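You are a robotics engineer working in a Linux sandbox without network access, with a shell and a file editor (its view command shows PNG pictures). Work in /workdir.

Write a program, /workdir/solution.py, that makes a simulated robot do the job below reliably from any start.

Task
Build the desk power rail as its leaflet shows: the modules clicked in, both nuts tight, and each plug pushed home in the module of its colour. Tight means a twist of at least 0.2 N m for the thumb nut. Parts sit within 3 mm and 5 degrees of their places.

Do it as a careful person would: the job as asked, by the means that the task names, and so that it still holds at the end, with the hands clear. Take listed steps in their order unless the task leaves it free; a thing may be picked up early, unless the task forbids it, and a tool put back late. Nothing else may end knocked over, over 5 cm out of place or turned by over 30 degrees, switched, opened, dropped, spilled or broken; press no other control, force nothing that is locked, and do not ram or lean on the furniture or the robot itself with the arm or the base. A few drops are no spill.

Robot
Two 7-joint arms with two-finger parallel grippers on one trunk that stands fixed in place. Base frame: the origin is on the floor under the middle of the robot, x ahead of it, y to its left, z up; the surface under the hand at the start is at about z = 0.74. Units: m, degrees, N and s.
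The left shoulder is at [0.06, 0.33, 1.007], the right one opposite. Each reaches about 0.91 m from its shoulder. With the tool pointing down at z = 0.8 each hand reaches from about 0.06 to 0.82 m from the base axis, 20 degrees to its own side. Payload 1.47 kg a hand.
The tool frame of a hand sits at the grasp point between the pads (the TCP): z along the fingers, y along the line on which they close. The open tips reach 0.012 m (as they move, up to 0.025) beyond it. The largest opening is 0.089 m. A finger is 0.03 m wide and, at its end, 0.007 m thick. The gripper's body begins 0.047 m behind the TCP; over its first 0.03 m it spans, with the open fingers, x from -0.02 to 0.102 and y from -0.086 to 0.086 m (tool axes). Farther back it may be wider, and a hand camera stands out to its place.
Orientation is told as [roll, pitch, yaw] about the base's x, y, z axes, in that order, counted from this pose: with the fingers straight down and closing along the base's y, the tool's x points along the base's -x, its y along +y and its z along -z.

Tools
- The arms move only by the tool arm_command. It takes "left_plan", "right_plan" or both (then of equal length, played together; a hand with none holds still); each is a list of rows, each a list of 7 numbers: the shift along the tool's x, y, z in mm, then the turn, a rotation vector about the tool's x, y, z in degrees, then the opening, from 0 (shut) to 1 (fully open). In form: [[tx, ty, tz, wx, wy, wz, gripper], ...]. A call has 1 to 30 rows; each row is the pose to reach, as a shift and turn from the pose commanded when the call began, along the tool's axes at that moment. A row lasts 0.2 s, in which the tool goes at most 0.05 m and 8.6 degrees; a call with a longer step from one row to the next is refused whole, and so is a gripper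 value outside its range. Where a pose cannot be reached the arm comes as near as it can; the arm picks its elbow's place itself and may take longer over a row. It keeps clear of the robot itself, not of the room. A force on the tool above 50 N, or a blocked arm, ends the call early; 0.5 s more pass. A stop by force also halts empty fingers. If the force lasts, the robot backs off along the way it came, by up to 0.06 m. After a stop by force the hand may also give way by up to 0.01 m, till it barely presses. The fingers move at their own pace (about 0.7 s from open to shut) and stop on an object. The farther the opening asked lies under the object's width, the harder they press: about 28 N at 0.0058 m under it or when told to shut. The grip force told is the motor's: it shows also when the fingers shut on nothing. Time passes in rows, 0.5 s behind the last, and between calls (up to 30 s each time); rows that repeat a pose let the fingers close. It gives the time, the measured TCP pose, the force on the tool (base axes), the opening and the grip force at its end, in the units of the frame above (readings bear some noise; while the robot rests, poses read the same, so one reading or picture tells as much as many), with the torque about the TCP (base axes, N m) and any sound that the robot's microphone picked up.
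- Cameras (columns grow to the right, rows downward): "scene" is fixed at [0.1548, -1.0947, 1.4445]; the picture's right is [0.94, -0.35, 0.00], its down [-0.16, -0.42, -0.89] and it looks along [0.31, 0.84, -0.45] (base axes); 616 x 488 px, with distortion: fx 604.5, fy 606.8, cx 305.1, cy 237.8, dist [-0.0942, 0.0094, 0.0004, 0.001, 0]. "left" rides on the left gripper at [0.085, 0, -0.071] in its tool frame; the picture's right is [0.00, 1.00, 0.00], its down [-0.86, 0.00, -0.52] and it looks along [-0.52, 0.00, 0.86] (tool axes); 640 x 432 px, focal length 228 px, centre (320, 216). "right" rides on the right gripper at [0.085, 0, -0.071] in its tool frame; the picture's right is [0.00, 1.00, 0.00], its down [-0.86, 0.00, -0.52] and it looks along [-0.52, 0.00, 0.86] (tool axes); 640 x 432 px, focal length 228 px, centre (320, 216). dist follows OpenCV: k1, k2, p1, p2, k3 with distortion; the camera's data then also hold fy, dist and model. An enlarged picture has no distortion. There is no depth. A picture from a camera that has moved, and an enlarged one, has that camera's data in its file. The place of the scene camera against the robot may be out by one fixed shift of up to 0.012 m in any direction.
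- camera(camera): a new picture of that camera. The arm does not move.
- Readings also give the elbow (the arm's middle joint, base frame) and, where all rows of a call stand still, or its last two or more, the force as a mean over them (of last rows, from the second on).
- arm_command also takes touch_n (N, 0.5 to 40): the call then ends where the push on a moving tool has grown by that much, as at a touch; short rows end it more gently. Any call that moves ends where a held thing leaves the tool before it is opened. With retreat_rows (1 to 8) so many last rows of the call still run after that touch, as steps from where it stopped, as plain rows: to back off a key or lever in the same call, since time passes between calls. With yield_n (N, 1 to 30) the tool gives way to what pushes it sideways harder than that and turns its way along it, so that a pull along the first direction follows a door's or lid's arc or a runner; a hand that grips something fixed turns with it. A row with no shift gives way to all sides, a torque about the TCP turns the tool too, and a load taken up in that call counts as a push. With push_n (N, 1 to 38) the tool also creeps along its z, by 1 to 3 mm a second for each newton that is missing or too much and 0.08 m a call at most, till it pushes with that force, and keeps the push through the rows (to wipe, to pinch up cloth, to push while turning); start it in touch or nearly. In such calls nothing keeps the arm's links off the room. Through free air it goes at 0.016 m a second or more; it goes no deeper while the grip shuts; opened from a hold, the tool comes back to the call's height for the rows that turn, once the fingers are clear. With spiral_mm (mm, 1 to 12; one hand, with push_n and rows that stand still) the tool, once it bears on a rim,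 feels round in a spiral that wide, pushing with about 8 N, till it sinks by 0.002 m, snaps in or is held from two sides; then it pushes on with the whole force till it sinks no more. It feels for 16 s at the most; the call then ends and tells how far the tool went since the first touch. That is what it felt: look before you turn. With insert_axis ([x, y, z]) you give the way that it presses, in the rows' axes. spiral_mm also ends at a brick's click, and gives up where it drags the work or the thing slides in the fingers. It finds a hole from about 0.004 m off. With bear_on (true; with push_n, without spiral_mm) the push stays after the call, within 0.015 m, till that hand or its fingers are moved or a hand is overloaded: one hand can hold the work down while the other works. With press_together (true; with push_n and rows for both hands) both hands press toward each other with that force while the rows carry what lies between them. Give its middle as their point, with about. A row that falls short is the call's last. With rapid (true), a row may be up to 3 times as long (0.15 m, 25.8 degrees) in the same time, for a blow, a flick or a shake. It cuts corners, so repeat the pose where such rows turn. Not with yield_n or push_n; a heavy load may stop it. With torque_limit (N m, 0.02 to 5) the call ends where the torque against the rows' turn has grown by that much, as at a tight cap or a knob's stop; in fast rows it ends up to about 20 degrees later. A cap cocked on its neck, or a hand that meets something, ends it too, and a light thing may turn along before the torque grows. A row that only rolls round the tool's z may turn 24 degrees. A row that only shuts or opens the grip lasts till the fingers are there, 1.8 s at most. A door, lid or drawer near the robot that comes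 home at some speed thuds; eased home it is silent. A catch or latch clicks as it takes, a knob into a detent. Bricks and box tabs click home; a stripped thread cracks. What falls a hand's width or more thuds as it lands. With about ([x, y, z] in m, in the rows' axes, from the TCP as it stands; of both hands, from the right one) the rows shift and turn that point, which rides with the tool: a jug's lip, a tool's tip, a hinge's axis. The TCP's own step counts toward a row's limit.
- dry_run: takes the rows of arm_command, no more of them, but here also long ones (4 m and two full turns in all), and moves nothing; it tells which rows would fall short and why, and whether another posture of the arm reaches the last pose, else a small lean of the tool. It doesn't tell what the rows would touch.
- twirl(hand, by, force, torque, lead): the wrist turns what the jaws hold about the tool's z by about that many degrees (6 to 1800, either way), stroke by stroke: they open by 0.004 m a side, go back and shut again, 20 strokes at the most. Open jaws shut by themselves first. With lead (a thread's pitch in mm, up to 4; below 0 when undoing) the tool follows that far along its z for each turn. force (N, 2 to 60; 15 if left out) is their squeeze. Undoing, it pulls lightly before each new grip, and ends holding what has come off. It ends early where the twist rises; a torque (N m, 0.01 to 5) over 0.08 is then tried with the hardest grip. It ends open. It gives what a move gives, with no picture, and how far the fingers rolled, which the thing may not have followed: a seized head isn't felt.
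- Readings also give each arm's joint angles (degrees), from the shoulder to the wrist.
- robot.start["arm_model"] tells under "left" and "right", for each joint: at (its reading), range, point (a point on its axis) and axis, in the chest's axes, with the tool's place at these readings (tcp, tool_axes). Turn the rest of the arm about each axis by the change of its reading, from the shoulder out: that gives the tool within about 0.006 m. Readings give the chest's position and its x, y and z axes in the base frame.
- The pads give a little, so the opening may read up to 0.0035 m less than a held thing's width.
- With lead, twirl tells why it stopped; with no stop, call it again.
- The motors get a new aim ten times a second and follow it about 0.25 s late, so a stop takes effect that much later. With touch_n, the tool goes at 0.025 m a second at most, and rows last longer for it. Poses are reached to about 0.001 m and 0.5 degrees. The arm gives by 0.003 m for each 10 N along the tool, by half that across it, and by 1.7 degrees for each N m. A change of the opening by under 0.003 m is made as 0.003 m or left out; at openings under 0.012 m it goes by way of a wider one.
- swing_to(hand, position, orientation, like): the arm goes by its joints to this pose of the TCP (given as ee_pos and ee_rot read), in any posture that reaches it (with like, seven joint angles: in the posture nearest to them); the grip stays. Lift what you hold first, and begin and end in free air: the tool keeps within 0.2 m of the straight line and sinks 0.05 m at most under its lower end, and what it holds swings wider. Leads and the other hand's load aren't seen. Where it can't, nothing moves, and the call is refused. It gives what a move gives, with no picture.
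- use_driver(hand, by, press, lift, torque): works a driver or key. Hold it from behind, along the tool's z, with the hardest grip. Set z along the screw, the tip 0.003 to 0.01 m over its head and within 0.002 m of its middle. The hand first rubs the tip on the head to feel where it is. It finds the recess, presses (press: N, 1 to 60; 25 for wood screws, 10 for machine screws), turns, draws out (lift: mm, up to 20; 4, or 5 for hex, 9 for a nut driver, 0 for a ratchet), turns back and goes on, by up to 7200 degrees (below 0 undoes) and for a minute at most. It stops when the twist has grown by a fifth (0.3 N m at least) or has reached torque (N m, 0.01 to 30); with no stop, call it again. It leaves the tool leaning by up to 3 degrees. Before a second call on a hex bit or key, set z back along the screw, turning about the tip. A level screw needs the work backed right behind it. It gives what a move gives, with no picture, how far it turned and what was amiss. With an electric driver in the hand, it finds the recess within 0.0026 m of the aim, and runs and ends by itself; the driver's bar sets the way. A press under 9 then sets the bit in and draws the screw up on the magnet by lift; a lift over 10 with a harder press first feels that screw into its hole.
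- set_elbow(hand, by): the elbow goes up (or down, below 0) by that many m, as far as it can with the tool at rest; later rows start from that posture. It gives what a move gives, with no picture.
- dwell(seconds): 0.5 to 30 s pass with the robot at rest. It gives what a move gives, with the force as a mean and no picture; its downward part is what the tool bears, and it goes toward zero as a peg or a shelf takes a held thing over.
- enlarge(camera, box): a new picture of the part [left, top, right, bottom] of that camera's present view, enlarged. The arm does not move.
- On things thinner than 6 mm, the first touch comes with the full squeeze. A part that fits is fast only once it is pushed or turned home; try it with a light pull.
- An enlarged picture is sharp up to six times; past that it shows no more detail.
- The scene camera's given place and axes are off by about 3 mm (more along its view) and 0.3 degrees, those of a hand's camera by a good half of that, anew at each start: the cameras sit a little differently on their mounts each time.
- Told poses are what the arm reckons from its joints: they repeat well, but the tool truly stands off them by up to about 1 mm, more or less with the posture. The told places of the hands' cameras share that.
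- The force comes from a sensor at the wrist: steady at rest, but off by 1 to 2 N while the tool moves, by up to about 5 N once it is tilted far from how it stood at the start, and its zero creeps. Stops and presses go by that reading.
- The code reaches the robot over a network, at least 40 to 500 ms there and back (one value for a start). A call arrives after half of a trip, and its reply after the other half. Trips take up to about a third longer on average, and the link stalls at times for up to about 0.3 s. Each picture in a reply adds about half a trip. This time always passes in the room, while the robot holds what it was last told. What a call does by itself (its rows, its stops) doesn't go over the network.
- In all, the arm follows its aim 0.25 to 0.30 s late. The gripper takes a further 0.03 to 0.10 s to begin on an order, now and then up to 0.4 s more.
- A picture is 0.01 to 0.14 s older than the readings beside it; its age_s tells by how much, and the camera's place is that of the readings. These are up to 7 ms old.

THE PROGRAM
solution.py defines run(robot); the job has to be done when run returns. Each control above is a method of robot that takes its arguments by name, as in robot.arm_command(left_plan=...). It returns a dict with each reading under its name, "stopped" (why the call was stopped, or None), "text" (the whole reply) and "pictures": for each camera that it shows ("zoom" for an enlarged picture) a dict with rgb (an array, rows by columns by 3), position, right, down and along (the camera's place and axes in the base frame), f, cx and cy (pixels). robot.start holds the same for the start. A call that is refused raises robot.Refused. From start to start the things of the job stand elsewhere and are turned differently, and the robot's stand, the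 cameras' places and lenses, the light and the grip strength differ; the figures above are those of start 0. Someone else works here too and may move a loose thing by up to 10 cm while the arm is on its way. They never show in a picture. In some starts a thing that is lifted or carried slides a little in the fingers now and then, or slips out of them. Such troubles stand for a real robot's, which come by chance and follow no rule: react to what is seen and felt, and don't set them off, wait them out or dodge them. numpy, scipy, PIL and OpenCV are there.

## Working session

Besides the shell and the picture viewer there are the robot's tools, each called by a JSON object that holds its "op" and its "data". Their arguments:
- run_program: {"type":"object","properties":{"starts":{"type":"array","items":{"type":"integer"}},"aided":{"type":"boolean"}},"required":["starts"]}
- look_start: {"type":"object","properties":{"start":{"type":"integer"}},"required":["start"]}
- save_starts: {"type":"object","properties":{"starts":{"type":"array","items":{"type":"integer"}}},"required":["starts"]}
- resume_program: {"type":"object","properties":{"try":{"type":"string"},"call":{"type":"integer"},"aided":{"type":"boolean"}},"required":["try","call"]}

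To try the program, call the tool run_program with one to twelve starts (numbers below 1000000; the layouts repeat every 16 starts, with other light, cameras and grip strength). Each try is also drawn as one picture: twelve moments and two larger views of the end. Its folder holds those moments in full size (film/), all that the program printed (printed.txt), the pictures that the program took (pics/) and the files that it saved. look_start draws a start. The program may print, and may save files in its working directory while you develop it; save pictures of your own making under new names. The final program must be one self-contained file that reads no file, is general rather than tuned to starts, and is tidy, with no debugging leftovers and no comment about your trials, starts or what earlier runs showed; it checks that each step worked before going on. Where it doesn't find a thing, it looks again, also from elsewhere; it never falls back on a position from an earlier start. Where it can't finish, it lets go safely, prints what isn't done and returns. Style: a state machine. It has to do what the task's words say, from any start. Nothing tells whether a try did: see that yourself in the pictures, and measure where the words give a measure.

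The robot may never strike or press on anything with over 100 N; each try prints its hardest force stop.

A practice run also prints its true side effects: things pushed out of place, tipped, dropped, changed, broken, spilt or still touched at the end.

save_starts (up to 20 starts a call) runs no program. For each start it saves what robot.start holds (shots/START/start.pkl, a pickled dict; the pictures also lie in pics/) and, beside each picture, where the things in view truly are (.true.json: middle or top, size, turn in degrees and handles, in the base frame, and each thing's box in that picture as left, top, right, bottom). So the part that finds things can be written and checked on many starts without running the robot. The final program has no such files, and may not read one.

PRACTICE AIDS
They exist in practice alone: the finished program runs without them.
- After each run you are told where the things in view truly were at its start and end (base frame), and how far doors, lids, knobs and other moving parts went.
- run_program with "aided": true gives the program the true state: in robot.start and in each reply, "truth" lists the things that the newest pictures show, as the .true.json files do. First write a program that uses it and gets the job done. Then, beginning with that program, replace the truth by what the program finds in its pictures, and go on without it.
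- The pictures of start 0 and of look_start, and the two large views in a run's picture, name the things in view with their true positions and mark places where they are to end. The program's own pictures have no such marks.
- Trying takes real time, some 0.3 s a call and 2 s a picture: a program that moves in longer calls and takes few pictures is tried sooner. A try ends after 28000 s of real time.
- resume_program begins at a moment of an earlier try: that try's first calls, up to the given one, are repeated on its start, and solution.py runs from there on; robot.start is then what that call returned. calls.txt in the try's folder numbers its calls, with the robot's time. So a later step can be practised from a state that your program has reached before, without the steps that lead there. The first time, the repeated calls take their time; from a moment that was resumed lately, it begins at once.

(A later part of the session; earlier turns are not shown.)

```bash
cd /workdir && cat src/j_job.py
```

```text
# ------------------------------------------------------------ the state machine

SETBACKS_PER_PART, MOVES_PER_PART = 10, 14
SQUEEZE, NUT_TORQUE, PUSHES = 8 * MM, 0.3, (8, 15, 22, 28, 33, 38, 38)


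class State(enum.Enum):
    PREPARE = "park the arms and calibrate the hand cameras"
    FIND_RAIL = "find the rail"
    SURVEY = "look over the bench for the loose parts"
    CHOOSE = "take up the leaflet's next step"
    LOCATE = "look closely at the part"
    PLAN = "choose a grasp and where the part goes"
    PICK = "take the part"
    SET_DOWN = "set the part on the table for a better grasp"
    ALIGN = "line the part up over its seat"
    INSERT = "put the part in"
    PRESS = "press the part home with the finger tips"
    TIGHTEN = "screw a nut tight"
    VERIFY = "see that the part sits in its place"
    RECOVER = "free the hand after a setback"
    FINISH = "clear the hands and report"
    DONE = "done"


class Job:
    """Builds the rail; each state is the method of its name and returns the next state."""

    def __init__(self, robot):
        self.link, self.bench = Link(robot), Bench()
        self.arms = [Arm(self.link, side) for side in HANDS]
        self.planner = Planner(self.bench, self.arms)
        self.arm, self.part, self.move = self.arms[0], None, None
        self.bench_changed = False
        self.setbacks = self.moves = self.presses = 0
        self.trouble = None

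    def run(self, state=State.PREPARE):
        while state is not State.DONE:
            try:
                state = getattr(self, state.name.lower())()
            except Setback as setback:
                self.trouble = f"could not {state.value}: {setback}"
                self.setbacks += 1
                self.planner.whim = min(0.3 * (self.setbacks - 1), 1.2)
                state = State.RECOVER if self.setbacks < SETBACKS_PER_PART + 4 else State.FINISH

    # Helpers of the states

    def travel(self, arm, goal, gap=None):
        """Bring an arm's tool to a pose, with the other arm parked, and there have this opening."""
        if arm is not self.arm:
            self.travel(self.arm, self.arm.home)
            self.arm = arm
        if gap is not None:
            arm.opening = min(arm.opening, gap)
        rows = self.planner.route(arm, goal, self.move if self.arm.holding else None)
        if rows is None and not self.arm.holding:
            arm.line(shifted(arm.aim, max(0.95 - arm.aim[2, 3], 0.01) * Z))
            arm.swing(arm.home)
            rows = self.planner.route(arm, goal)
        if rows is None:
            raise Setback("there is no way to the pose")
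        arm.arrive(rows)
        if gap is not None:
            arm.set_opening(gap)

    def jitter(self):
        """A level shift that makes a second look differ from the first."""
        return 0.06 * (self.planner.vary(3) - self.planner.whim / 2) * [1, 1, 0]

    def look_from(self, arm, eye, yaw):
        """Bring an arm's camera to a place, with the hand turned about this way."""
        turns = [hand_down(yaw + extra, 15) for extra in (0, 15, -15, 30, -30)]
        tools = np.array([pose(eye + self.jitter() - R @ arm.mount[:3, 3], R) for R in turns])
        self.travel(arm, tools[np.argmin(self.planner.strain(arm, tools, 0) + 0.4 * np.arange(5))], FULL_GAP)

    def look_at(self, places):
        """Two close pictures of each place."""
        pictures = []
        for place in places:
            arm, tools = self.planner.viewpoints(place)
            for tool in tools:
                self.travel(arm, tool, FULL_GAP)
                pictures.append(arm.close_up(place, 0.16))
        return pictures

    def look_at_part(self, part, T):
        ends = (-0.16, 0.16) if part.kind == "fascia" else (0,)
        return self.look_at([apply(T, part.shape.middle + end * X) for end in ends])

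    def gripping(self):
        return abs(self.arm.gap - self.move.width) < 4 * MM

    def see_load(self, also=None):
        """Measure anew how the part sits in the fingers, in a picture that may also show a place."""
        arm, part = self.arm, self.move.part
        middle = apply(arm.tool @ inverse(self.move.hold), part.shape.middle)
        if part.kind == "fascia":
            picture = arm.picture()
        else:
            picture = arm.close_up(middle if also is None else 0.6 * middle + 0.4 * also, 0.06 + 1.6 * part.shape.radius)
        if not self.gripping():
            raise Dropped("the part slipped from the fingers")
        score, T = held_pose(part, self.move.hold, picture)
        if score > 0.2:
            self.move = self.move._replace(hold=inverse(T) @ picture.tool)
        return score > 0.2, picture

    def let_go(self):
        """Open the fingers a little and draw them off the part."""
        arm = self.arm
        arm.set_opening(self.move.width + (8 if self.move.final else 12) * MM)
        self.arm.holding = False
        arm.line(shifted(arm.aim, HOVER * way_out(arm.aim)))

    def height_over_seat(self):
        return ((self.arm.tool @ inverse(self.move.hold))[2, 3] - self.move.goal[2, 3]) / MM

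    def push_home(self, snaps):
        """Push harder and harder until the count of snaps has passed this one and the push is firm."""
        for force in PUSHES:
            self.arm.push(force)
            self.part.fast = self.part.fast or self.link.snaps > snaps
            if self.part.fast and force > 20:
                break

    def screw_down(self, nut, degrees):
        """Turn a nut that sits on its stud until it is tight; tells whether it is."""
        tips = np.append(nut.pose[:2, 3], self.bench.seat(nut)[2, 3] + 9 * MM)
        arm, tool = self.planner.upright(tips, 37 * MM, range(0, 360, 45), self.arm)
        self.travel(arm, shifted(tool, 25 * MM * Z), 37 * MM)
        if arm.feel(-25 * MM * Z, 6):
            raise Setback("the fingers met something beside the nut")
        for _ in range(6):
            tight = arm.twirl(degrees, lead=1.0, torque=NUT_TORQUE)
            level = pose(tool[:3, 3], align(arm.aim[:3, 2], -Z) @ arm.aim[:3, :3])
            arm.set_opening(37 * MM)
            arm.line(shifted(level, HOVER * Z if tight else 0))
            if tight:
                return True
        raise Setback("the nut does not come tight")

    # The states

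    def prepare(self):
        for arm in self.arms:
            arm.swing(arm.home)
        for arm in self.arms:
            for x, y in ((0.32, 0.10), (0.30, 0.25), (0.34, 0.0)):
                self.travel(arm, pose([x, arm.sign * y, 0.86], hand_down(180, 10)), FULL_GAP)
                if arm.calibrate():
                    break
        return State.FIND_RAIL

    def find_rail(self):
        for x, y in ((0.55, 0), (0.55, -0.15), (0.55, 0.15), (0.48, 0)):
            self.look_from(self.arms[y <= 0], np.array([x, y, 1.15]), 180)
            score, rail = find_rail(self.arm.picture())
            if score > 0.25:
                self.bench.rail = rail
                pictures = self.look_at(apply(rail, [[0.13, 0, 0.01], [-0.13, 0, 0.01]]))
                rail, score = fit(NESTED_RAIL, rail, pictures, WIDE + WIDE[2:] + FINE, (20, 20, 10, 0.05, 0.05, 5))
                self.bench.rail = rail if score > 0.3 else None
                if score > 0.3:
                    return State.SURVEY
        raise Setback("the rail is not to be seen")

    def survey(self):
        bench, pictures = self.bench, []
        for arm in sorted(self.arms, key=lambda arm: arm is not self.arm):
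            views = []
            for out in (0.07, 0.21, 0.35, 0.48):
                eye = np.array([0.59, bench.rail[1, 3] + arm.sign * out, 1.1])
                self.look_from(arm, eye, -90 * arm.sign)
                views.append(arm.picture((320, 135), 1.6))
            if not arm.balance.any():
                arm.balance[:] = bench.white_balance(views)
            pictures += views
        for part in bench.parts:
            if part.placed:
                continue
            if part.kind == "fascia":
                near = bench.rail @ pose([0, 0.1, 0]) if part.pose is None else part.pose
                score, T = bench.find_fascia(pictures, near)
                part.pose = T if score > 0.2 else None
            elif part.pose is not None and not bench.still_there(part, pictures):
                part.forget()
            if part.kind == "plug" and part.pose is None:
                part.pose = bench.in_holder(part, pictures)
        bench.find_missing(pictures)
        self.bench_changed = False
        return State.CHOOSE

    def choose(self):
        waiting = [part for part in self.bench.parts if not part.placed]
        if not waiting:
            return State.FINISH
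        part = waiting[0]
        if part is not self.part:
            self.part, self.planner.whim = part, 0.0
            self.setbacks = self.moves = self.presses = 0
        if part.fast:
            return State.VERIFY
        twins = [twin for twin in waiting if twin.looks == part.looks and twin.pose is not None]
        if not twins:
            self.bench_changed = True
            raise Setback(f"the {part.name} is not to be seen")
        if part.pose is None or not self.moves:
            twin = min(twins, key=lambda twin: (twin.middle - self.bench.rail[:3, 3]) @ self.bench.rail[:3, 0])
            part.pose, twin.pose, part.last_seen, twin.last_seen = twin.pose, part.pose, twin.last_seen, part.last_seen
        return State.LOCATE

    def locate(self):
        bench, part = self.bench, self.part
        pictures, place = self.look_at_part(part, part.pose), part.middle
        if part.kind == "fascia":
            T, score = fit(FASCIA, part.pose, pictures, WIDE + FINE, screens=bench.screens(place, part, span=0.3))
            seen, rail = bench.sight_rail(bench.rail[:3, 3], pictures, [(FASCIA, T)], reach=0.25)
            T = bench.rail @ inverse(rail) @ T if seen > 0.25 else T
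        else:
            T = bench.in_holder(part, pictures) if part.kind == "plug" else None
            score, T = (1.0, T) if T is not None else bench.examine(part, place, pictures)
        if score < 0.27:
            bench.decoys.append((part.looks, place))
            part.forget()
            self.bench_changed = True
            raise Setback(f"the {part.name} is not where it was seen")
        labelled = right_way_round(part, T, pictures) if part.label else None
        part.pose = tidy(part, T) if labelled is None else labelled
        part.sure_of_way = labelled is not None or not part.label
        for other in self.neighbours(part):
            score, T = bench.examine(other, other.middle, pictures, reach=8 * MM, good=0.4)
            if score > 0.4:
                other.pose = tidy(other, T)
        in_seat = part.sure_of_way and any(np.less(apart(part.pose, seat), (5 * MM, 8)).all() for seat in self.planner.seats(part))
        return State.VERIFY if in_seat else State.PLAN

    def neighbours(self, part):
        """The loose parts that lie close enough to get in the fingers' way, the nearest first."""
        loose = [other for other in self.bench.parts if other is not part and other.pose is not None
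                 and not other.placed and other.kind not in ("plug", "fascia")]
        ranked = sorted(((np.linalg.norm(other.middle - part.middle), other) for other in loose), key=first)
        return [other for distance, other in ranked if distance < 75 * MM]

    def plan(self):
        self.moves += 1
        if self.moves > MOVES_PER_PART:
            self.trouble = f"the {self.part.name} could not be brought to its place"
            return State.FINISH
        self.move = self.planner.next_move(self.part, self.part.sure_of_way)
        for other in self.neighbours(self.part):
            self.move = self.move or self.planner.next_move(other, False)
        if self.move is None:
            raise Setback(f"there is no room to grasp the {self.part.name}")
        return State.PICK

    def pick(self):
        part, arm, hold, width, opening = self.move[:5]
        grasp = part.pose @ hold
        self.travel(arm, shifted(grasp, HOVER * way_out(grasp)), opening)
        picture = arm.picture() if part.kind == "fascia" else arm.close_up(part.middle, 0.11)
        screens = self.bench.screens(part.middle, part, span=part.shape.radius + 0.06)
        leeway = (0.01 if part.kind == "fascia" else 2, 2, 0.7, 0.7, 0.7, 2)
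        axes = part.pose[:3, :3] if part.kind == "fascia" else np.eye(3)
        T, score = fit(part.shape, part.pose, [picture], NEAR, leeway, screens, axes)
        if score < 0.2 or apart(T, part.pose)[0] > 4 * MM:
            raise Setback(f"the {part.name} has moved")
        part.pose, grasp = T, T @ hold
        arm.line(shifted(grasp, 25 * MM * way_out(grasp)))
        if arm.feel(grasp[:3, 3] - arm.aim[:3, 3], 5) and apart(arm.tool, grasp)[0] > 2.5 * MM:
            self.bench_changed = self.setbacks > 0
            raise Setback("the fingers met something")
        self.move = self.move._replace(hold=pose((inverse(T) @ arm.tool)[:3, 3], hold[:3, :3]))
        arm.set_opening(width - SQUEEZE)
        if not self.gripping():
            arm.set_opening(max(opening, arm.gap + 6 * MM))
            raise Setback(f"the fingers missed the {part.name}")
        self.arm.holding = True
        self.move = self.move._replace(hold=centred(part.shape, self.move.hold, hold))
        arm.play(arm.path(shifted(arm.aim, 22 * MM * Z), step=8 * MM))
        return State.ALIGN if self.move.final else State.SET_DOWN

    def set_down(self):
        arm, part = self.arm, self.move.part
        self.travel(arm, shifted(self.move.goal @ self.move.hold, 25 * MM * Z))
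        self.see_load()
        drop = part.shape.lowest(arm.tool @ inverse(self.move.hold)) - part.shape.lowest(self.move.goal)
        arm.feel(-(drop + 6 * MM) * Z, 3)
        if not self.gripping():
            raise Dropped("the part slipped from the fingers")
        part.pose = lying_flat(part.shape, arm.tool @ inverse(self.move.hold), [part.shape.lowest(self.move.goal)])
        self.let_go()
        return State.SURVEY if self.bench_changed else State.CHOOSE

    def align(self):
        arm, part, bench = self.arm, self.part, self.bench
        fitting, goal = FITTINGS[part.kind], self.move.goal
        self.travel(arm, shifted(goal @ self.move.hold, (fitting.entry + 16) * MM * Z))
        for height in (fitting.entry + 4, fitting.entry):
            seen, picture = self.see_load(goal[:3, 3])
            load = picture.tool @ inverse(self.move.hold)
            score, rail = bench.sight_rail(goal[:3, 3], [picture], [(part.shape, load)], 0.01 if part.kind == "fascia" else 2.0)
            if not seen or score < 0.15:
                raise Setback("the part or its seat is not to be made out")
            seat = rail @ inverse(bench.rail) @ goal
            if part.kind == "nut":
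                seat = pose(seat[:3, 3], align(load[:3, 2], Z) @ load[:3, :3])
            tool = seat @ self.move.hold
            if bench.room(part).clearance(hand_boxes(self.move.width), [bench.rail @ inverse(rail) @ tool])[0] < -0.5 * MM:
                raise Setback("the part has shifted too far in the fingers")
            arm.line(shifted(tool, height * MM * Z))
        self.move = self.move._replace(goal=seat)
        return State.INSERT

    def insert(self):
        arm, part, fitting = self.arm, self.part, FITTINGS[self.part.kind]
        snaps, hold = self.link.snaps, self.move.hold
        for spiral in (2.5, 2.5, 5, None):
            arm.feel(-(self.height_over_seat() + 1.5) * MM * Z, 5)
            if self.height_over_seat() > fitting.rest:
                arm.push(7)
            if self.height_over_seat() < fitting.rest:
                break
            arm.unload()
            if spiral is None:
                raise Setback(f"the {part.name} does not go in")
            arm.push(10, spiral_mm=spiral)
            upright = pose((arm.tool @ inverse(hold))[:3, 3], self.move.goal[:3, :3])
            arm.play(arm.path(upright @ hold))
        if part.kind in ("module", "plug"):
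            self.push_home(snaps)
        arm.unload()
        part.pose = arm.tool @ inverse(hold)
        self.let_go()
        return State.TIGHTEN if part.kind == "nut" else State.VERIFY

    def press(self):
        part = self.part
        self.presses += 1
        wide = part.kind == "module" and part.shape.bounds[1, 0] > 20 * MM
        top = apply(part.pose, [0, 0, part.shape.boxes[:2 if part.kind == "module" else 1, 1, 2].max()])
        arm, tool = self.planner.upright(top, 28 * MM * wide, (90, -90), self.arm)
        self.travel(arm, shifted(tool, 15 * MM * Z), 28 * MM * wide)
        snaps = self.link.snaps
        if arm.feel(-19 * MM * Z):
            self.push_home(snaps)
            arm.unload()
        arm.line(shifted(arm.aim, HOVER * Z))
        return State.VERIFY

    def tighten(self):
        self.presses += 1
        self.part.fast = self.screw_down(self.part, 1800)
        for nut in self.bench.parts:
            if nut.kind == "nut" and nut.placed:
                self.screw_down(nut, 180)
        return State.VERIFY

    def verify(self):
        bench, part = self.bench, self.part
        seat = bench.seat(part)
        pictures = self.look_at_part(part, seat)
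        offset = bench.offset_from_seat(part, pictures)
        inside = offset is not None and np.linalg.norm(offset[:2, 3]) < 2.8 * MM and angle(offset[:3, 2], Z) < 8
        height = offset[2, 3] / MM if inside else np.inf
        rest = FITTINGS[part.kind].rest
        if part.kind in ("block", "fascia"):
            part.placed = height < rest
        else:
            part.placed = part.fast and (height < 1.5 or not inside or self.presses > 1) or height < 1.0 and self.presses > 1
        if part.placed:
            part.pose = pose(part.pose[:3, 3], seat[:3, :3]) if part.kind == "nut" else seat
            return State.SURVEY if self.bench_changed else State.CHOOSE
        if inside:
            part.pose = seat @ offset
            if part.kind not in ("block", "fascia") and (part.fast or height < rest + 2 and self.presses < 3):
                return State.TIGHTEN if part.kind == "nut" else State.PRESS
            self.presses = 0
            return State.PLAN
        self.presses, part.pose = 0, seat
        if part.kind != "fascia":
            part.forget()
        return State.SURVEY

    def recover(self):
        arm = self.arm
        arm.aim = pose(arm.tool[:3, 3], arm.aim[:3, :3]) if apart(arm.tool, arm.aim)[1] < 2 else arm.tool
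        if self.arm.holding and self.gripping():
            arm.line(shifted(arm.aim, 30 * MM * Z))
            self.see_load()
            move = self.planner.put_away(self.move) if self.setbacks < SETBACKS_PER_PART + 2 else None
            if move is None:
                return State.FINISH
            self.move = move
            return State.SET_DOWN
        dropped, self.arm.holding = self.arm.holding, False
        if dropped:
            part = self.move.part
            part.pose, self.bench_changed = arm.tool @ inverse(self.move.hold), True
            dropped = self.move.final and np.linalg.norm((part.pose - self.move.goal)[:2, 3]) < 10 * MM
            if part.kind != "fascia":
                part.forget()
        if arm.aim[2, 3] < 0.95:
            arm.line(shifted(arm.aim, HOVER * way_out(arm.aim)))
        if self.setbacks >= SETBACKS_PER_PART:
            return State.FINISH
        if self.bench.rail is None:
            return State.PREPARE
        if dropped:
            self.part.pose = self.move.goal
            return State.VERIFY
        return State.SURVEY if self.bench_changed or self.part is None else State.CHOOSE

    def finish(self):
        try:
            if self.arm.holding:
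                self.arm.feel(-0.2 * Z)
                self.let_go()
            self.travel(self.arm, self.arm.home)
        except Setback as setback:
            print(f"The hand could not be parked: {setback}")
        missing = [part.name for part in self.bench.parts if not part.placed]
        print(f"Not done ({self.trouble}): {', '.join(missing)}." if missing else "The power rail is built.")
        return State.DONE


def centred(shape, hold, planned):
    """A hold after the closing fingers have brought the part to their middle."""
    closing = planned[:3, 1]
    return shifted(hold, closing * (closing @ (planned - hold)[:3, 3]))


def run(robot):
    Job(robot).run()
```

```bash
cd /workdir && cat src/a_geom.py src/b_kin.py src/d_shape.py src/e_fit.py
```

```text
import collections
import enum
import functools
import itertools
import operator

import cv2
import numpy as np
from scipy.optimize import linear_sum_assignment
from scipy.spatial.transform import Rotation

MM = 0.001
X, Y, Z = np.eye(3)
HANDS = ("left", "right")
FINGERS_DOWN = np.diag([-1.0, 1.0, -1.0])
HALF_TURN = np.diag([-1.0, -1.0, 1.0, 1.0])
first = operator.itemgetter(0)


# ---------------------------------------------------------------- geometry

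def unit(v):
    v = np.asarray(v, float)
    return v / np.linalg.norm(v, axis=-1, keepdims=True)


def turn(axis, degrees):
    return Rotation.from_rotvec(unit(axis) * degrees, degrees=True).as_matrix()


def rotvec(R):
    """Rotation vector in degrees."""
    return Rotation.from_matrix(R).as_rotvec(degrees=True)


def angle(a, b):
    """Angle between two directions in degrees."""
    return np.degrees(np.arccos(np.clip(unit(a) @ unit(b), -1, 1)))


def align(a, b):
    """The least rotation that takes direction a to direction b."""
    axis = np.cross(a, b)
    if np.linalg.norm(axis) < 1e-9:
        return np.eye(3) if np.dot(a, b) > 0 else turn(np.cross(a, [0.6, 0.8, 0.01]), 180)
    return turn(axis, angle(a, b))


def pose(p=(0, 0, 0), R=np.eye(3)):
    T = np.eye(4)
    T[:3, :3], T[:3, 3] = R, p
    return T


def inverse(T):
    return pose(-T[:3, :3].T @ T[:3, 3], T[:3, :3].T)


def apply(T, points):
    return np.asarray(points) @ T[:3, :3].T + T[:3, 3]


def shifted(T, by):
    return pose(T[:3, 3] + by, T[:3, :3])


def apart(A, B):
    """Distance and angle between two poses."""
    return (np.linalg.norm(A[:3, 3] - B[:3, 3]),
            np.linalg.norm(rotvec(A[:3, :3].T @ B[:3, :3])))


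def blend(A, B, share):
    """The pose that lies this share of the way from A to B."""
    R = Rotation.from_rotvec(share * rotvec(B[:3, :3] @ A[:3, :3].T), degrees=True).as_matrix()
    return pose(A[:3, 3] + share * (B - A)[:3, 3], R @ A[:3, :3])


def heading(T):
    return np.degrees(np.arctan2(T[1, 0], T[0, 0]))


def hand_down(yaw, lean=0.0):
    """Fingers down, leaning by `lean` so that the camera's side rises."""
    return turn(Z, yaw) @ FINGERS_DOWN @ turn(Y, lean)


# -------------------------------------------------------------- kinematics

class Kinematics:
    """One arm's chain, solved for many poses at once (angles in radians)."""

    def __init__(self, model, chest):
        self.q0 = np.radians(model["at"])
        self.low, self.high = np.radians(model["range"]).T
        self.axes = unit(np.array(model["axis"]) @ chest[:3, :3].T)
        self.points = apply(chest, model["point"])
        self.tool = chest @ pose(model["tcp"], np.array(model["tool_axes"]).T)
        self.shoulder = self.points[0]

    def forward(self, q):
        """Tool rotations and places, and each joint's axis and point."""
        n = len(q)
        R, t = np.tile(np.eye(3), (n, 1, 1)), np.zeros((n, 3))
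        axes, points = np.empty((n, 7, 3)), np.empty((n, 7, 3))
        for j, (a, p) in enumerate(zip(self.axes, self.points)):
            axes[:, j], points[:, j] = R @ a, R @ p + t
            K = np.cross(np.eye(3), a)
            d = (q[:, j] - self.q0[j])[:, None, None]
            R = R @ (np.eye(3) + np.sin(d) * K + (1 - np.cos(d)) * (K @ K))
            t = points[:, j] - R @ p
        return R @ self.tool[:3, :3], R @ self.tool[:3, 3] + t, axes, points

    def converge(self, targets, q, rounds, settle=0.3):
        """Damped least squares that draws the elbow upward; gives joints and misses."""
        q = q.copy()
        for _ in range(rounds + 1):
            R, t, axes, points = self.forward(q)
            spin = Rotation.from_matrix(targets[:, :3, :3] @ R.transpose(0, 2, 1)).as_rotvec()
            miss = np.hstack([targets[:, :3, 3] - t, 0.2 * spin])
            J = np.concatenate([np.cross(axes, t[:, None] - points), 0.2 * axes], axis=2)
            size = np.linalg.norm(miss, axis=1)
            damping = (1e-5 + 0.05 * size ** 2)[:, None, None] * np.eye(6)
            pull = np.zeros_like(q)
            pull[:, 2] = -settle * q[:, 2]
            rest = miss - np.einsum("njk,nj->nk", J, pull)
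            step = pull + (J @ np.linalg.solve(J.transpose(0, 2, 1) @ J + damping, rest[..., None]))[..., 0]
            step *= np.minimum(1, 0.5 / (np.abs(step).max(axis=1, keepdims=True) + 1e-9))
            q[:, :6] = np.clip(q + step, self.low, self.high)[:, :6]
            q[:, 6] += step[:, 6]
        return q, size

    def slack(self, q):
        """Least room left to a joint's end (degrees) or to the stretched or folded arm (mm)."""
        ends = np.degrees(np.minimum(q - self.low, self.high - q)).min(axis=1)
        wrist = self.forward(q)[3][:, 4] - self.shoulder
        stretch, fold = 0.648 - np.linalg.norm(wrist, axis=1), np.hypot(*wrist[:, :2].T) - 0.17
        return np.minimum(ends, np.minimum(stretch, fold) / MM)

    def solve(self, targets):
        """An elbow-up posture for each target and its slack (negative: out of reach)."""
        targets = np.asarray(targets)
        wrist = targets[:, :3, 3] - 0.25 * targets[:, :3, 2] - self.shoulder
        q = np.tile(np.radians([0.0, 10, 0, 80, 0, 70, 0]), (len(targets), 1))
        q[:, 0] = np.arctan2(wrist[:, 1], wrist[:, 0]) * self.axes[0][2]
        R = self.forward(q)[0]
        twist = Rotation.from_matrix(R.transpose(0, 2, 1) @ targets[:, :3, :3]).as_quat()
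        q[:, 6] += 2 * np.arctan2(twist[:, 2], twist[:, 3]) * np.sign(self.axes[6] @ self.tool[:3, 2])
        q, miss = self.converge(targets, q, 25)
        q[:, 6] = (q[:, 6] + np.pi) % (2 * np.pi) - np.pi
        return q, np.where(miss < 1 * MM, self.slack(q), -1.0)


# ------------------------------------------------------------------ shapes

def box(x, y, z):
    """Limits in mm; a single number is a width about the middle."""
    return np.array([(-v / 2, v / 2) if np.isscalar(v) else v for v in (x, y, z)], float).T * MM


def stroke(a, b, spacing):
    """Points along a segment, with their tangents."""
    a, b = np.asarray(a, float), np.asarray(b, float)
    n = max(2, round(np.linalg.norm(b - a) / spacing))
    return np.hstack([a + np.outer((np.arange(n) + 0.5) / n, b - a), np.tile(unit(b - a), (n, 1))])


def ring(x, y, z, diameter, n=16):
    """Points of a level circle (mm), with their tangents."""
    t = (np.arange(n) + 0.5) * 2 * np.pi / n
    out = np.column_stack([np.cos(t), np.sin(t), 0 * t])
    return np.hstack([(np.array([x, y, z]) + out * diameter / 2) * MM, np.cross(Z, out)])


def frame(x, y, z, spacing=2 * MM):
    """Points of a level rectangle (mm), with their tangents."""
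    (x0, y0, _), (x1, y1, _) = box(x, y, 0)
    corners = [(x0, y0, z * MM), (x1, y0, z * MM), (x1, y1, z * MM), (x0, y1, z * MM)]
    return np.vstack([stroke(corners[i - 1], corners[i], spacing) for i in range(4)])


def box_edges(limits, spacing):
    parts = []
    for axis in range(3):
        others = [i for i in range(3) if i != axis]
        for sides in itertools.product((0, 1), repeat=2):
            ends = limits.copy()
            ends[:, others] = limits[sides, others]
            parts.append(stroke(*ends, spacing))
    return np.vstack(parts)


def lengthwise(half, y, z, spacing=4 * MM):
    """The two lines along x at plus and minus y (mm)."""
    return np.vstack([stroke(np.array([-half, s * y, z]) * MM, np.array([half, s * y, z]) * MM, spacing) for s in (-1, 1)])


def crosswise(places, half, z, spacing=2.5 * MM):
    """Lines along y at these x (mm)."""
    return np.vstack([stroke(np.array([x, -half, z]) * MM, np.array([x, half, z]) * MM, spacing) for x in places])


def corners(limits):
    return np.array(list(itertools.product(*np.transpose(limits))))


class Shape:
    """Boxes and upright cylinders, with the edges by which they are recognised.

    `marks` are further edges; a `bare` shape has no others on its boxes. With `rounding`
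    the first box has round edges, of which only the silhouette shows.
    """

    def __init__(self, boxes=(), drums=(), marks=(), bare=False, rounding=0.0, spacing=2.5 * MM):
        self.boxes = np.reshape(boxes, (-1, 2, 3))
        self.drums = np.reshape(drums, (-1, 2, 3))
        self.solids = np.concatenate([self.boxes, self.drums])
        self.bounds = np.array([self.solids[:, 0].min(axis=0), self.solids[:, 1].max(axis=0)])
        self.middle = self.bounds.mean(axis=0)
        self.radius = np.linalg.norm(self.bounds[1] - self.middle)
        self.rounding, self.spacing, self.sketches = rounding, spacing, {}
        rims = [ring(*d.mean(axis=0)[:2] / MM, z / MM, (d[1, 0] - d[0, 0]) / MM, 24) for d in self.drums for z in d[:, 2]]
        self.hull = np.vstack([corners(b) for b in self.boxes] + [r[:, :3] for r in rims])
        lines = [np.zeros((0, 6)), *marks]
        if rounding:
            self.core = box_edges(self.boxes[0] + [[rounding], [-rounding]], spacing / 2)
            self.solids[0] += [[0.3 * rounding], [-0.3 * rounding]]
        if not bare:
            lines += [box_edges(b, spacing) for b in self.boxes[bool(rounding):]] + rims
        self.lines = np.vstack(lines)

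    def hides(self, eye, points, grow=-0.05 * MM):
        """Which points a solid hides from the eye (all in the shape's frame)."""
        way = (eye - points)[:, None] + 1e-12
        low, high = self.solids[:, 0] - grow, self.solids[:, 1] + grow
        a, b = (low - points[:, None]) / way, (high - points[:, None]) / way
        enter, leave = np.minimum(a, b).max(axis=2), np.maximum(a, b).min(axis=2)
        for i in range(len(self.boxes), len(self.solids)):
            off, flat = points[:, :2] - self.solids[i].mean(axis=0)[:2], way[:, 0, :2]
            nearest = -(off * flat).sum(axis=1) / (flat ** 2).sum(axis=1)
            room = ((high[i, 0] - low[i, 0]) / 2) ** 2 - ((off + nearest[:, None] * flat) ** 2).sum(axis=1)
            half = np.sqrt(np.maximum(room, 0) / (flat ** 2).sum(axis=1))
            enter[:, i], leave[:, i] = np.maximum(enter[:, i], nearest - half), np.minimum(leave[:, i], nearest + half)
        return (np.maximum(enter, 0) < np.minimum(leave, 1)).any(axis=1)

    def edges(self, eye):
        """The edge points that are seen from the eye, with their tangents."""
        lines = [self.lines]
        for low, high in self.drums:
            middle, r = (low + high) / 2, (high[0] - low[0]) / 2
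            toward = (eye - middle) * [1, 1, 0] + [1e-9, 0, 0]
            cos = r / max(np.linalg.norm(toward), r)
            for side in (-1, 1):
                at = middle + r * (cos * unit(toward) + side * np.sqrt(1 - cos ** 2) * np.cross(Z, unit(toward)))
                lines.append(stroke([*at[:2], low[2]], [*at[:2], high[2]], self.spacing))
        lines = np.vstack(lines)
        lines = lines[~self.hides(eye, lines[:, :3])]
        if self.rounding:
            points, tangents = self.core[:, :3], self.core[:, 3:]
            outward = np.sign(points - self.boxes[0].mean(axis=0)) * (1 - np.abs(tangents))
            normals = unit(np.cross(tangents, eye - points) + 1e-12)
            normals *= np.sign((normals * outward).sum(axis=1, keepdims=True))
            silhouette = np.hstack([points + normals * self.rounding, tangents])
            lines = np.vstack([lines, silhouette[(normals * outward > -1e-6).all(axis=1)]])
        return lines

    def sketch(self, eye):
        """A thinned set of the edges, kept for each rough direction of view."""
        key = tuple(np.round(6 * unit(eye - self.middle)))
        if key not in self.sketches:
            self.sketches[key] = self.edges(self.middle + (0.22 + 2 * self.radius) * unit(key))[::2]
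        return self.sketches[key]

    def lowest(self, T):
        return apply(T, self.hull)[:, 2].min()

    def resting(self, R, place, level):
        """The pose with this rotation whose middle is over the place and foot at the level."""
        return pose([*(place[:2] - (R @ self.middle)[:2]), level - (self.hull @ R[2]).min()], R)


class Assembly:
    """(Shape, pose) pairs that are fixed to one another, fitted as one by their edges round a point."""

    def __init__(self, members, middle, reach):
        self.members, self.middle, self.reach = members, middle, reach

    def edges(self, eye):
        found = []
        for k, (shape, T) in enumerate(self.members):
            lines = shape.edges(apply(inverse(T), eye))
            lines = np.hstack([apply(T, lines[:, :3]), lines[:, 3:] @ T[:3, :3].T])
            lines = lines[np.linalg.norm(lines[:, :3] - self.middle, axis=1) < self.reach]
            for other, S in self.members[:k] + self.members[k + 1:]:
                back = inverse(S)
                lines = lines[~other.hides(apply(back, eye), apply(back, lines[:, :3]), -0.3 * MM)]
            found.append(lines)
        return np.vstack(found)


# ---------------------------------------------------- fitting shapes to edges

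class EdgeField:
    """Measures how far the nearest edge of a picture lies from expected edge points."""

    def __init__(self, picture):
        self.picture, self.levels = picture, {}

    def level(self, k):
        """The picture at 1 / 2**k of its size, and the slope that its grain alone gives."""
        if k not in self.levels:
            image = cv2.pyrDown(self.level(k - 1)[0]) if k else \
                cv2.GaussianBlur(self.picture.rgb.astype(np.float32), (0, 0), 0.8)
            slope = np.linalg.norm(image[::3, 2:] - image[::3, :-2], axis=2) / 2
            self.levels[k] = image, float(np.percentile(slope, 35))
        return self.levels[k]

    def search(self, pixels, normals, reach):
        """Offsets along the normals (pixels) and the strengths (0 to 1) of the edges there."""
        k = int(np.clip(np.log2(max(reach, 1) / 3.5), 0, 3))
        image, grain = self.level(k)
        n = int(np.clip(np.ceil(reach / 2 ** k), 2, 9)) + 2
        steps = np.arange(-n, n + 1)
        grid = (pixels[:, None, None] / 2 ** k + steps[:, None] * normals[:, None, None]
                + np.array([-2.0, 0, 2])[:, None, None] * (normals[:, ::-1] * [1, -1])[:, None, None])
        grid = grid.reshape(len(pixels), -1, 2).astype(np.float32)
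        values = cv2.remap(image, grid, None, cv2.INTER_LINEAR, borderMode=cv2.BORDER_REPLICATE)
        values = values.reshape(len(pixels), 3, -1, 3)
        across = values.mean(axis=1)
        slope = np.linalg.norm(across[:, 2:] - across[:, :-2], axis=2) / 2
        along = np.linalg.norm(values[:, 2, 2:-2] - values[:, 0, 2:-2], axis=2) / 4
        before, peak, after = slope[:, :-2], slope[:, 1:-1], slope[:, 2:]
        offsets = (steps[2:-2] + np.clip(0.5 * (after - before) / (2 * peak - before - after + 1e-6), -0.5, 0.5)) * 2 ** k
        clear = np.maximum(peak - 1.5 * along - grain, 0) * ((peak >= before) & (peak >= after))
        strength = clear / (clear + 1.0 + grain)
        best = np.argmax(strength * np.exp(-(offsets / reach) ** 2 * 1.5), axis=1)
        rows = np.arange(len(pixels))
        return offsets[rows, best], strength[rows, best]


def no_screens(picture):
    return ()


def unscreened(picture, points, screens):
    """Which points lie in the picture and behind none of its (shape, pose, margin) screens."""
    pixels = picture.project(points)
    keep = ((pixels > 4) & (pixels < picture.size - 5)).all(axis=1)
    for screen, S, margin in screens(picture):
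        back = inverse(S)
        keep[keep] = ~screen.hides(apply(back, picture.eye), apply(back, points[keep]), margin)
    return keep


def visible_edges(shape, T, picture, screens):
    lines = shape.edges(apply(inverse(T), picture.eye))
    return lines[unscreened(picture, apply(T, lines[:, :3]), screens)]


def measure(lines, T, picture, reach):
    """For each edge point: its miss (m), the edge's strength and the way that a shift acts."""
    points, tangents = apply(T, lines[:, :3]), lines[:, 3:] @ T[:3, :3].T
    pixels = picture.project(points)
    run = picture.project(points + tangents * MM) - pixels
    normals = unit(run[:, ::-1] * [1, -1] + 1e-9)
    scale = ((points - picture.eye) @ picture.camera[:3, 2]) / picture.f
    offsets, strength = picture.field.search(pixels, normals, reach / np.median(scale))
    slant = ((pixels - picture.centre) * normals).sum(axis=1, keepdims=True) / picture.f
    ways = np.hstack([normals, -slant]) @ picture.camera[:3, :3].T
    length = np.minimum(np.linalg.norm(run, axis=1) * scale / MM, 1)
    return offsets * scale, strength, ways, length


WIDE, NEAR, FINE = (4, 4, 3, 2, 1.4, 1, 0.7), (2.5, 1.8, 1.2, 0.8, 0.6, 0.6), (1.0, 0.7, 0.6, 0.6)


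def fit(shape, T, pictures, reaches=NEAR, leeway=None, screens=no_screens, axes=np.eye(3)):
    """Move the shape from pose T onto the pictures' edges.

    `reaches` are the search widths of the rounds (mm). `leeway` (mm and degrees, along
    `axes`) ties the result to T. Gives the pose and the share of edges that were found.
    """
    start, pivot = T, shape.middle
    leeway = np.array([20] * 3 + [40] * 3 if leeway is None else leeway) * np.repeat([MM, np.pi / 180], 3)
    tie = np.kron(np.eye(2), axes.T) / leeway[:, None]
    pixel = min(np.linalg.norm(apply(T, pivot) - p.eye) / p.f for p in pictures)
    for i, reach in enumerate(np.maximum(np.array(reaches) * MM, 1.3 * min(pixel, MM))):
        if i % 3 == 0 or i == len(reaches) - 1:
            seen = [(p, visible_edges(shape, T, p, screens)) for p in pictures]
            seen = [(p, lines) for p, lines in seen if len(lines)]
        if not seen:
            return T, 0.0
        miss, strength, ways, length = map(np.concatenate, zip(*(measure(l, T, p, reach) for p, l in seen)))
        levers = (np.vstack([l[:, :3] for _, l in seen]) - pivot) @ T[:3, :3].T
        J = np.hstack([ways, np.cross(levers, ways)])
        drift = np.concatenate([apply(start, pivot) - apply(T, pivot), np.radians(rotvec(start[:3, :3] @ T[:3, :3].T))])
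        step = np.zeros(6)
        for width in reach * np.array([1.0, 0.5, 0.35]):
            weight = length * strength / (1 + ((miss - J @ step) / width) ** 2) ** 2 / (1.5 * reach) ** 2
            step = np.linalg.solve((J.T * weight) @ J + tie.T @ tie, (J.T * weight) @ miss + tie.T @ tie @ drift)
        R = Rotation.from_rotvec(step[3:]).as_matrix() @ T[:3, :3]
        T = pose(apply(T, pivot) + step[:3] - R @ pivot, R)
    found = strength * np.exp(-((miss - J @ step) / (0.6 * reach)) ** 2)
    return T, float(found @ length / length.sum())
```

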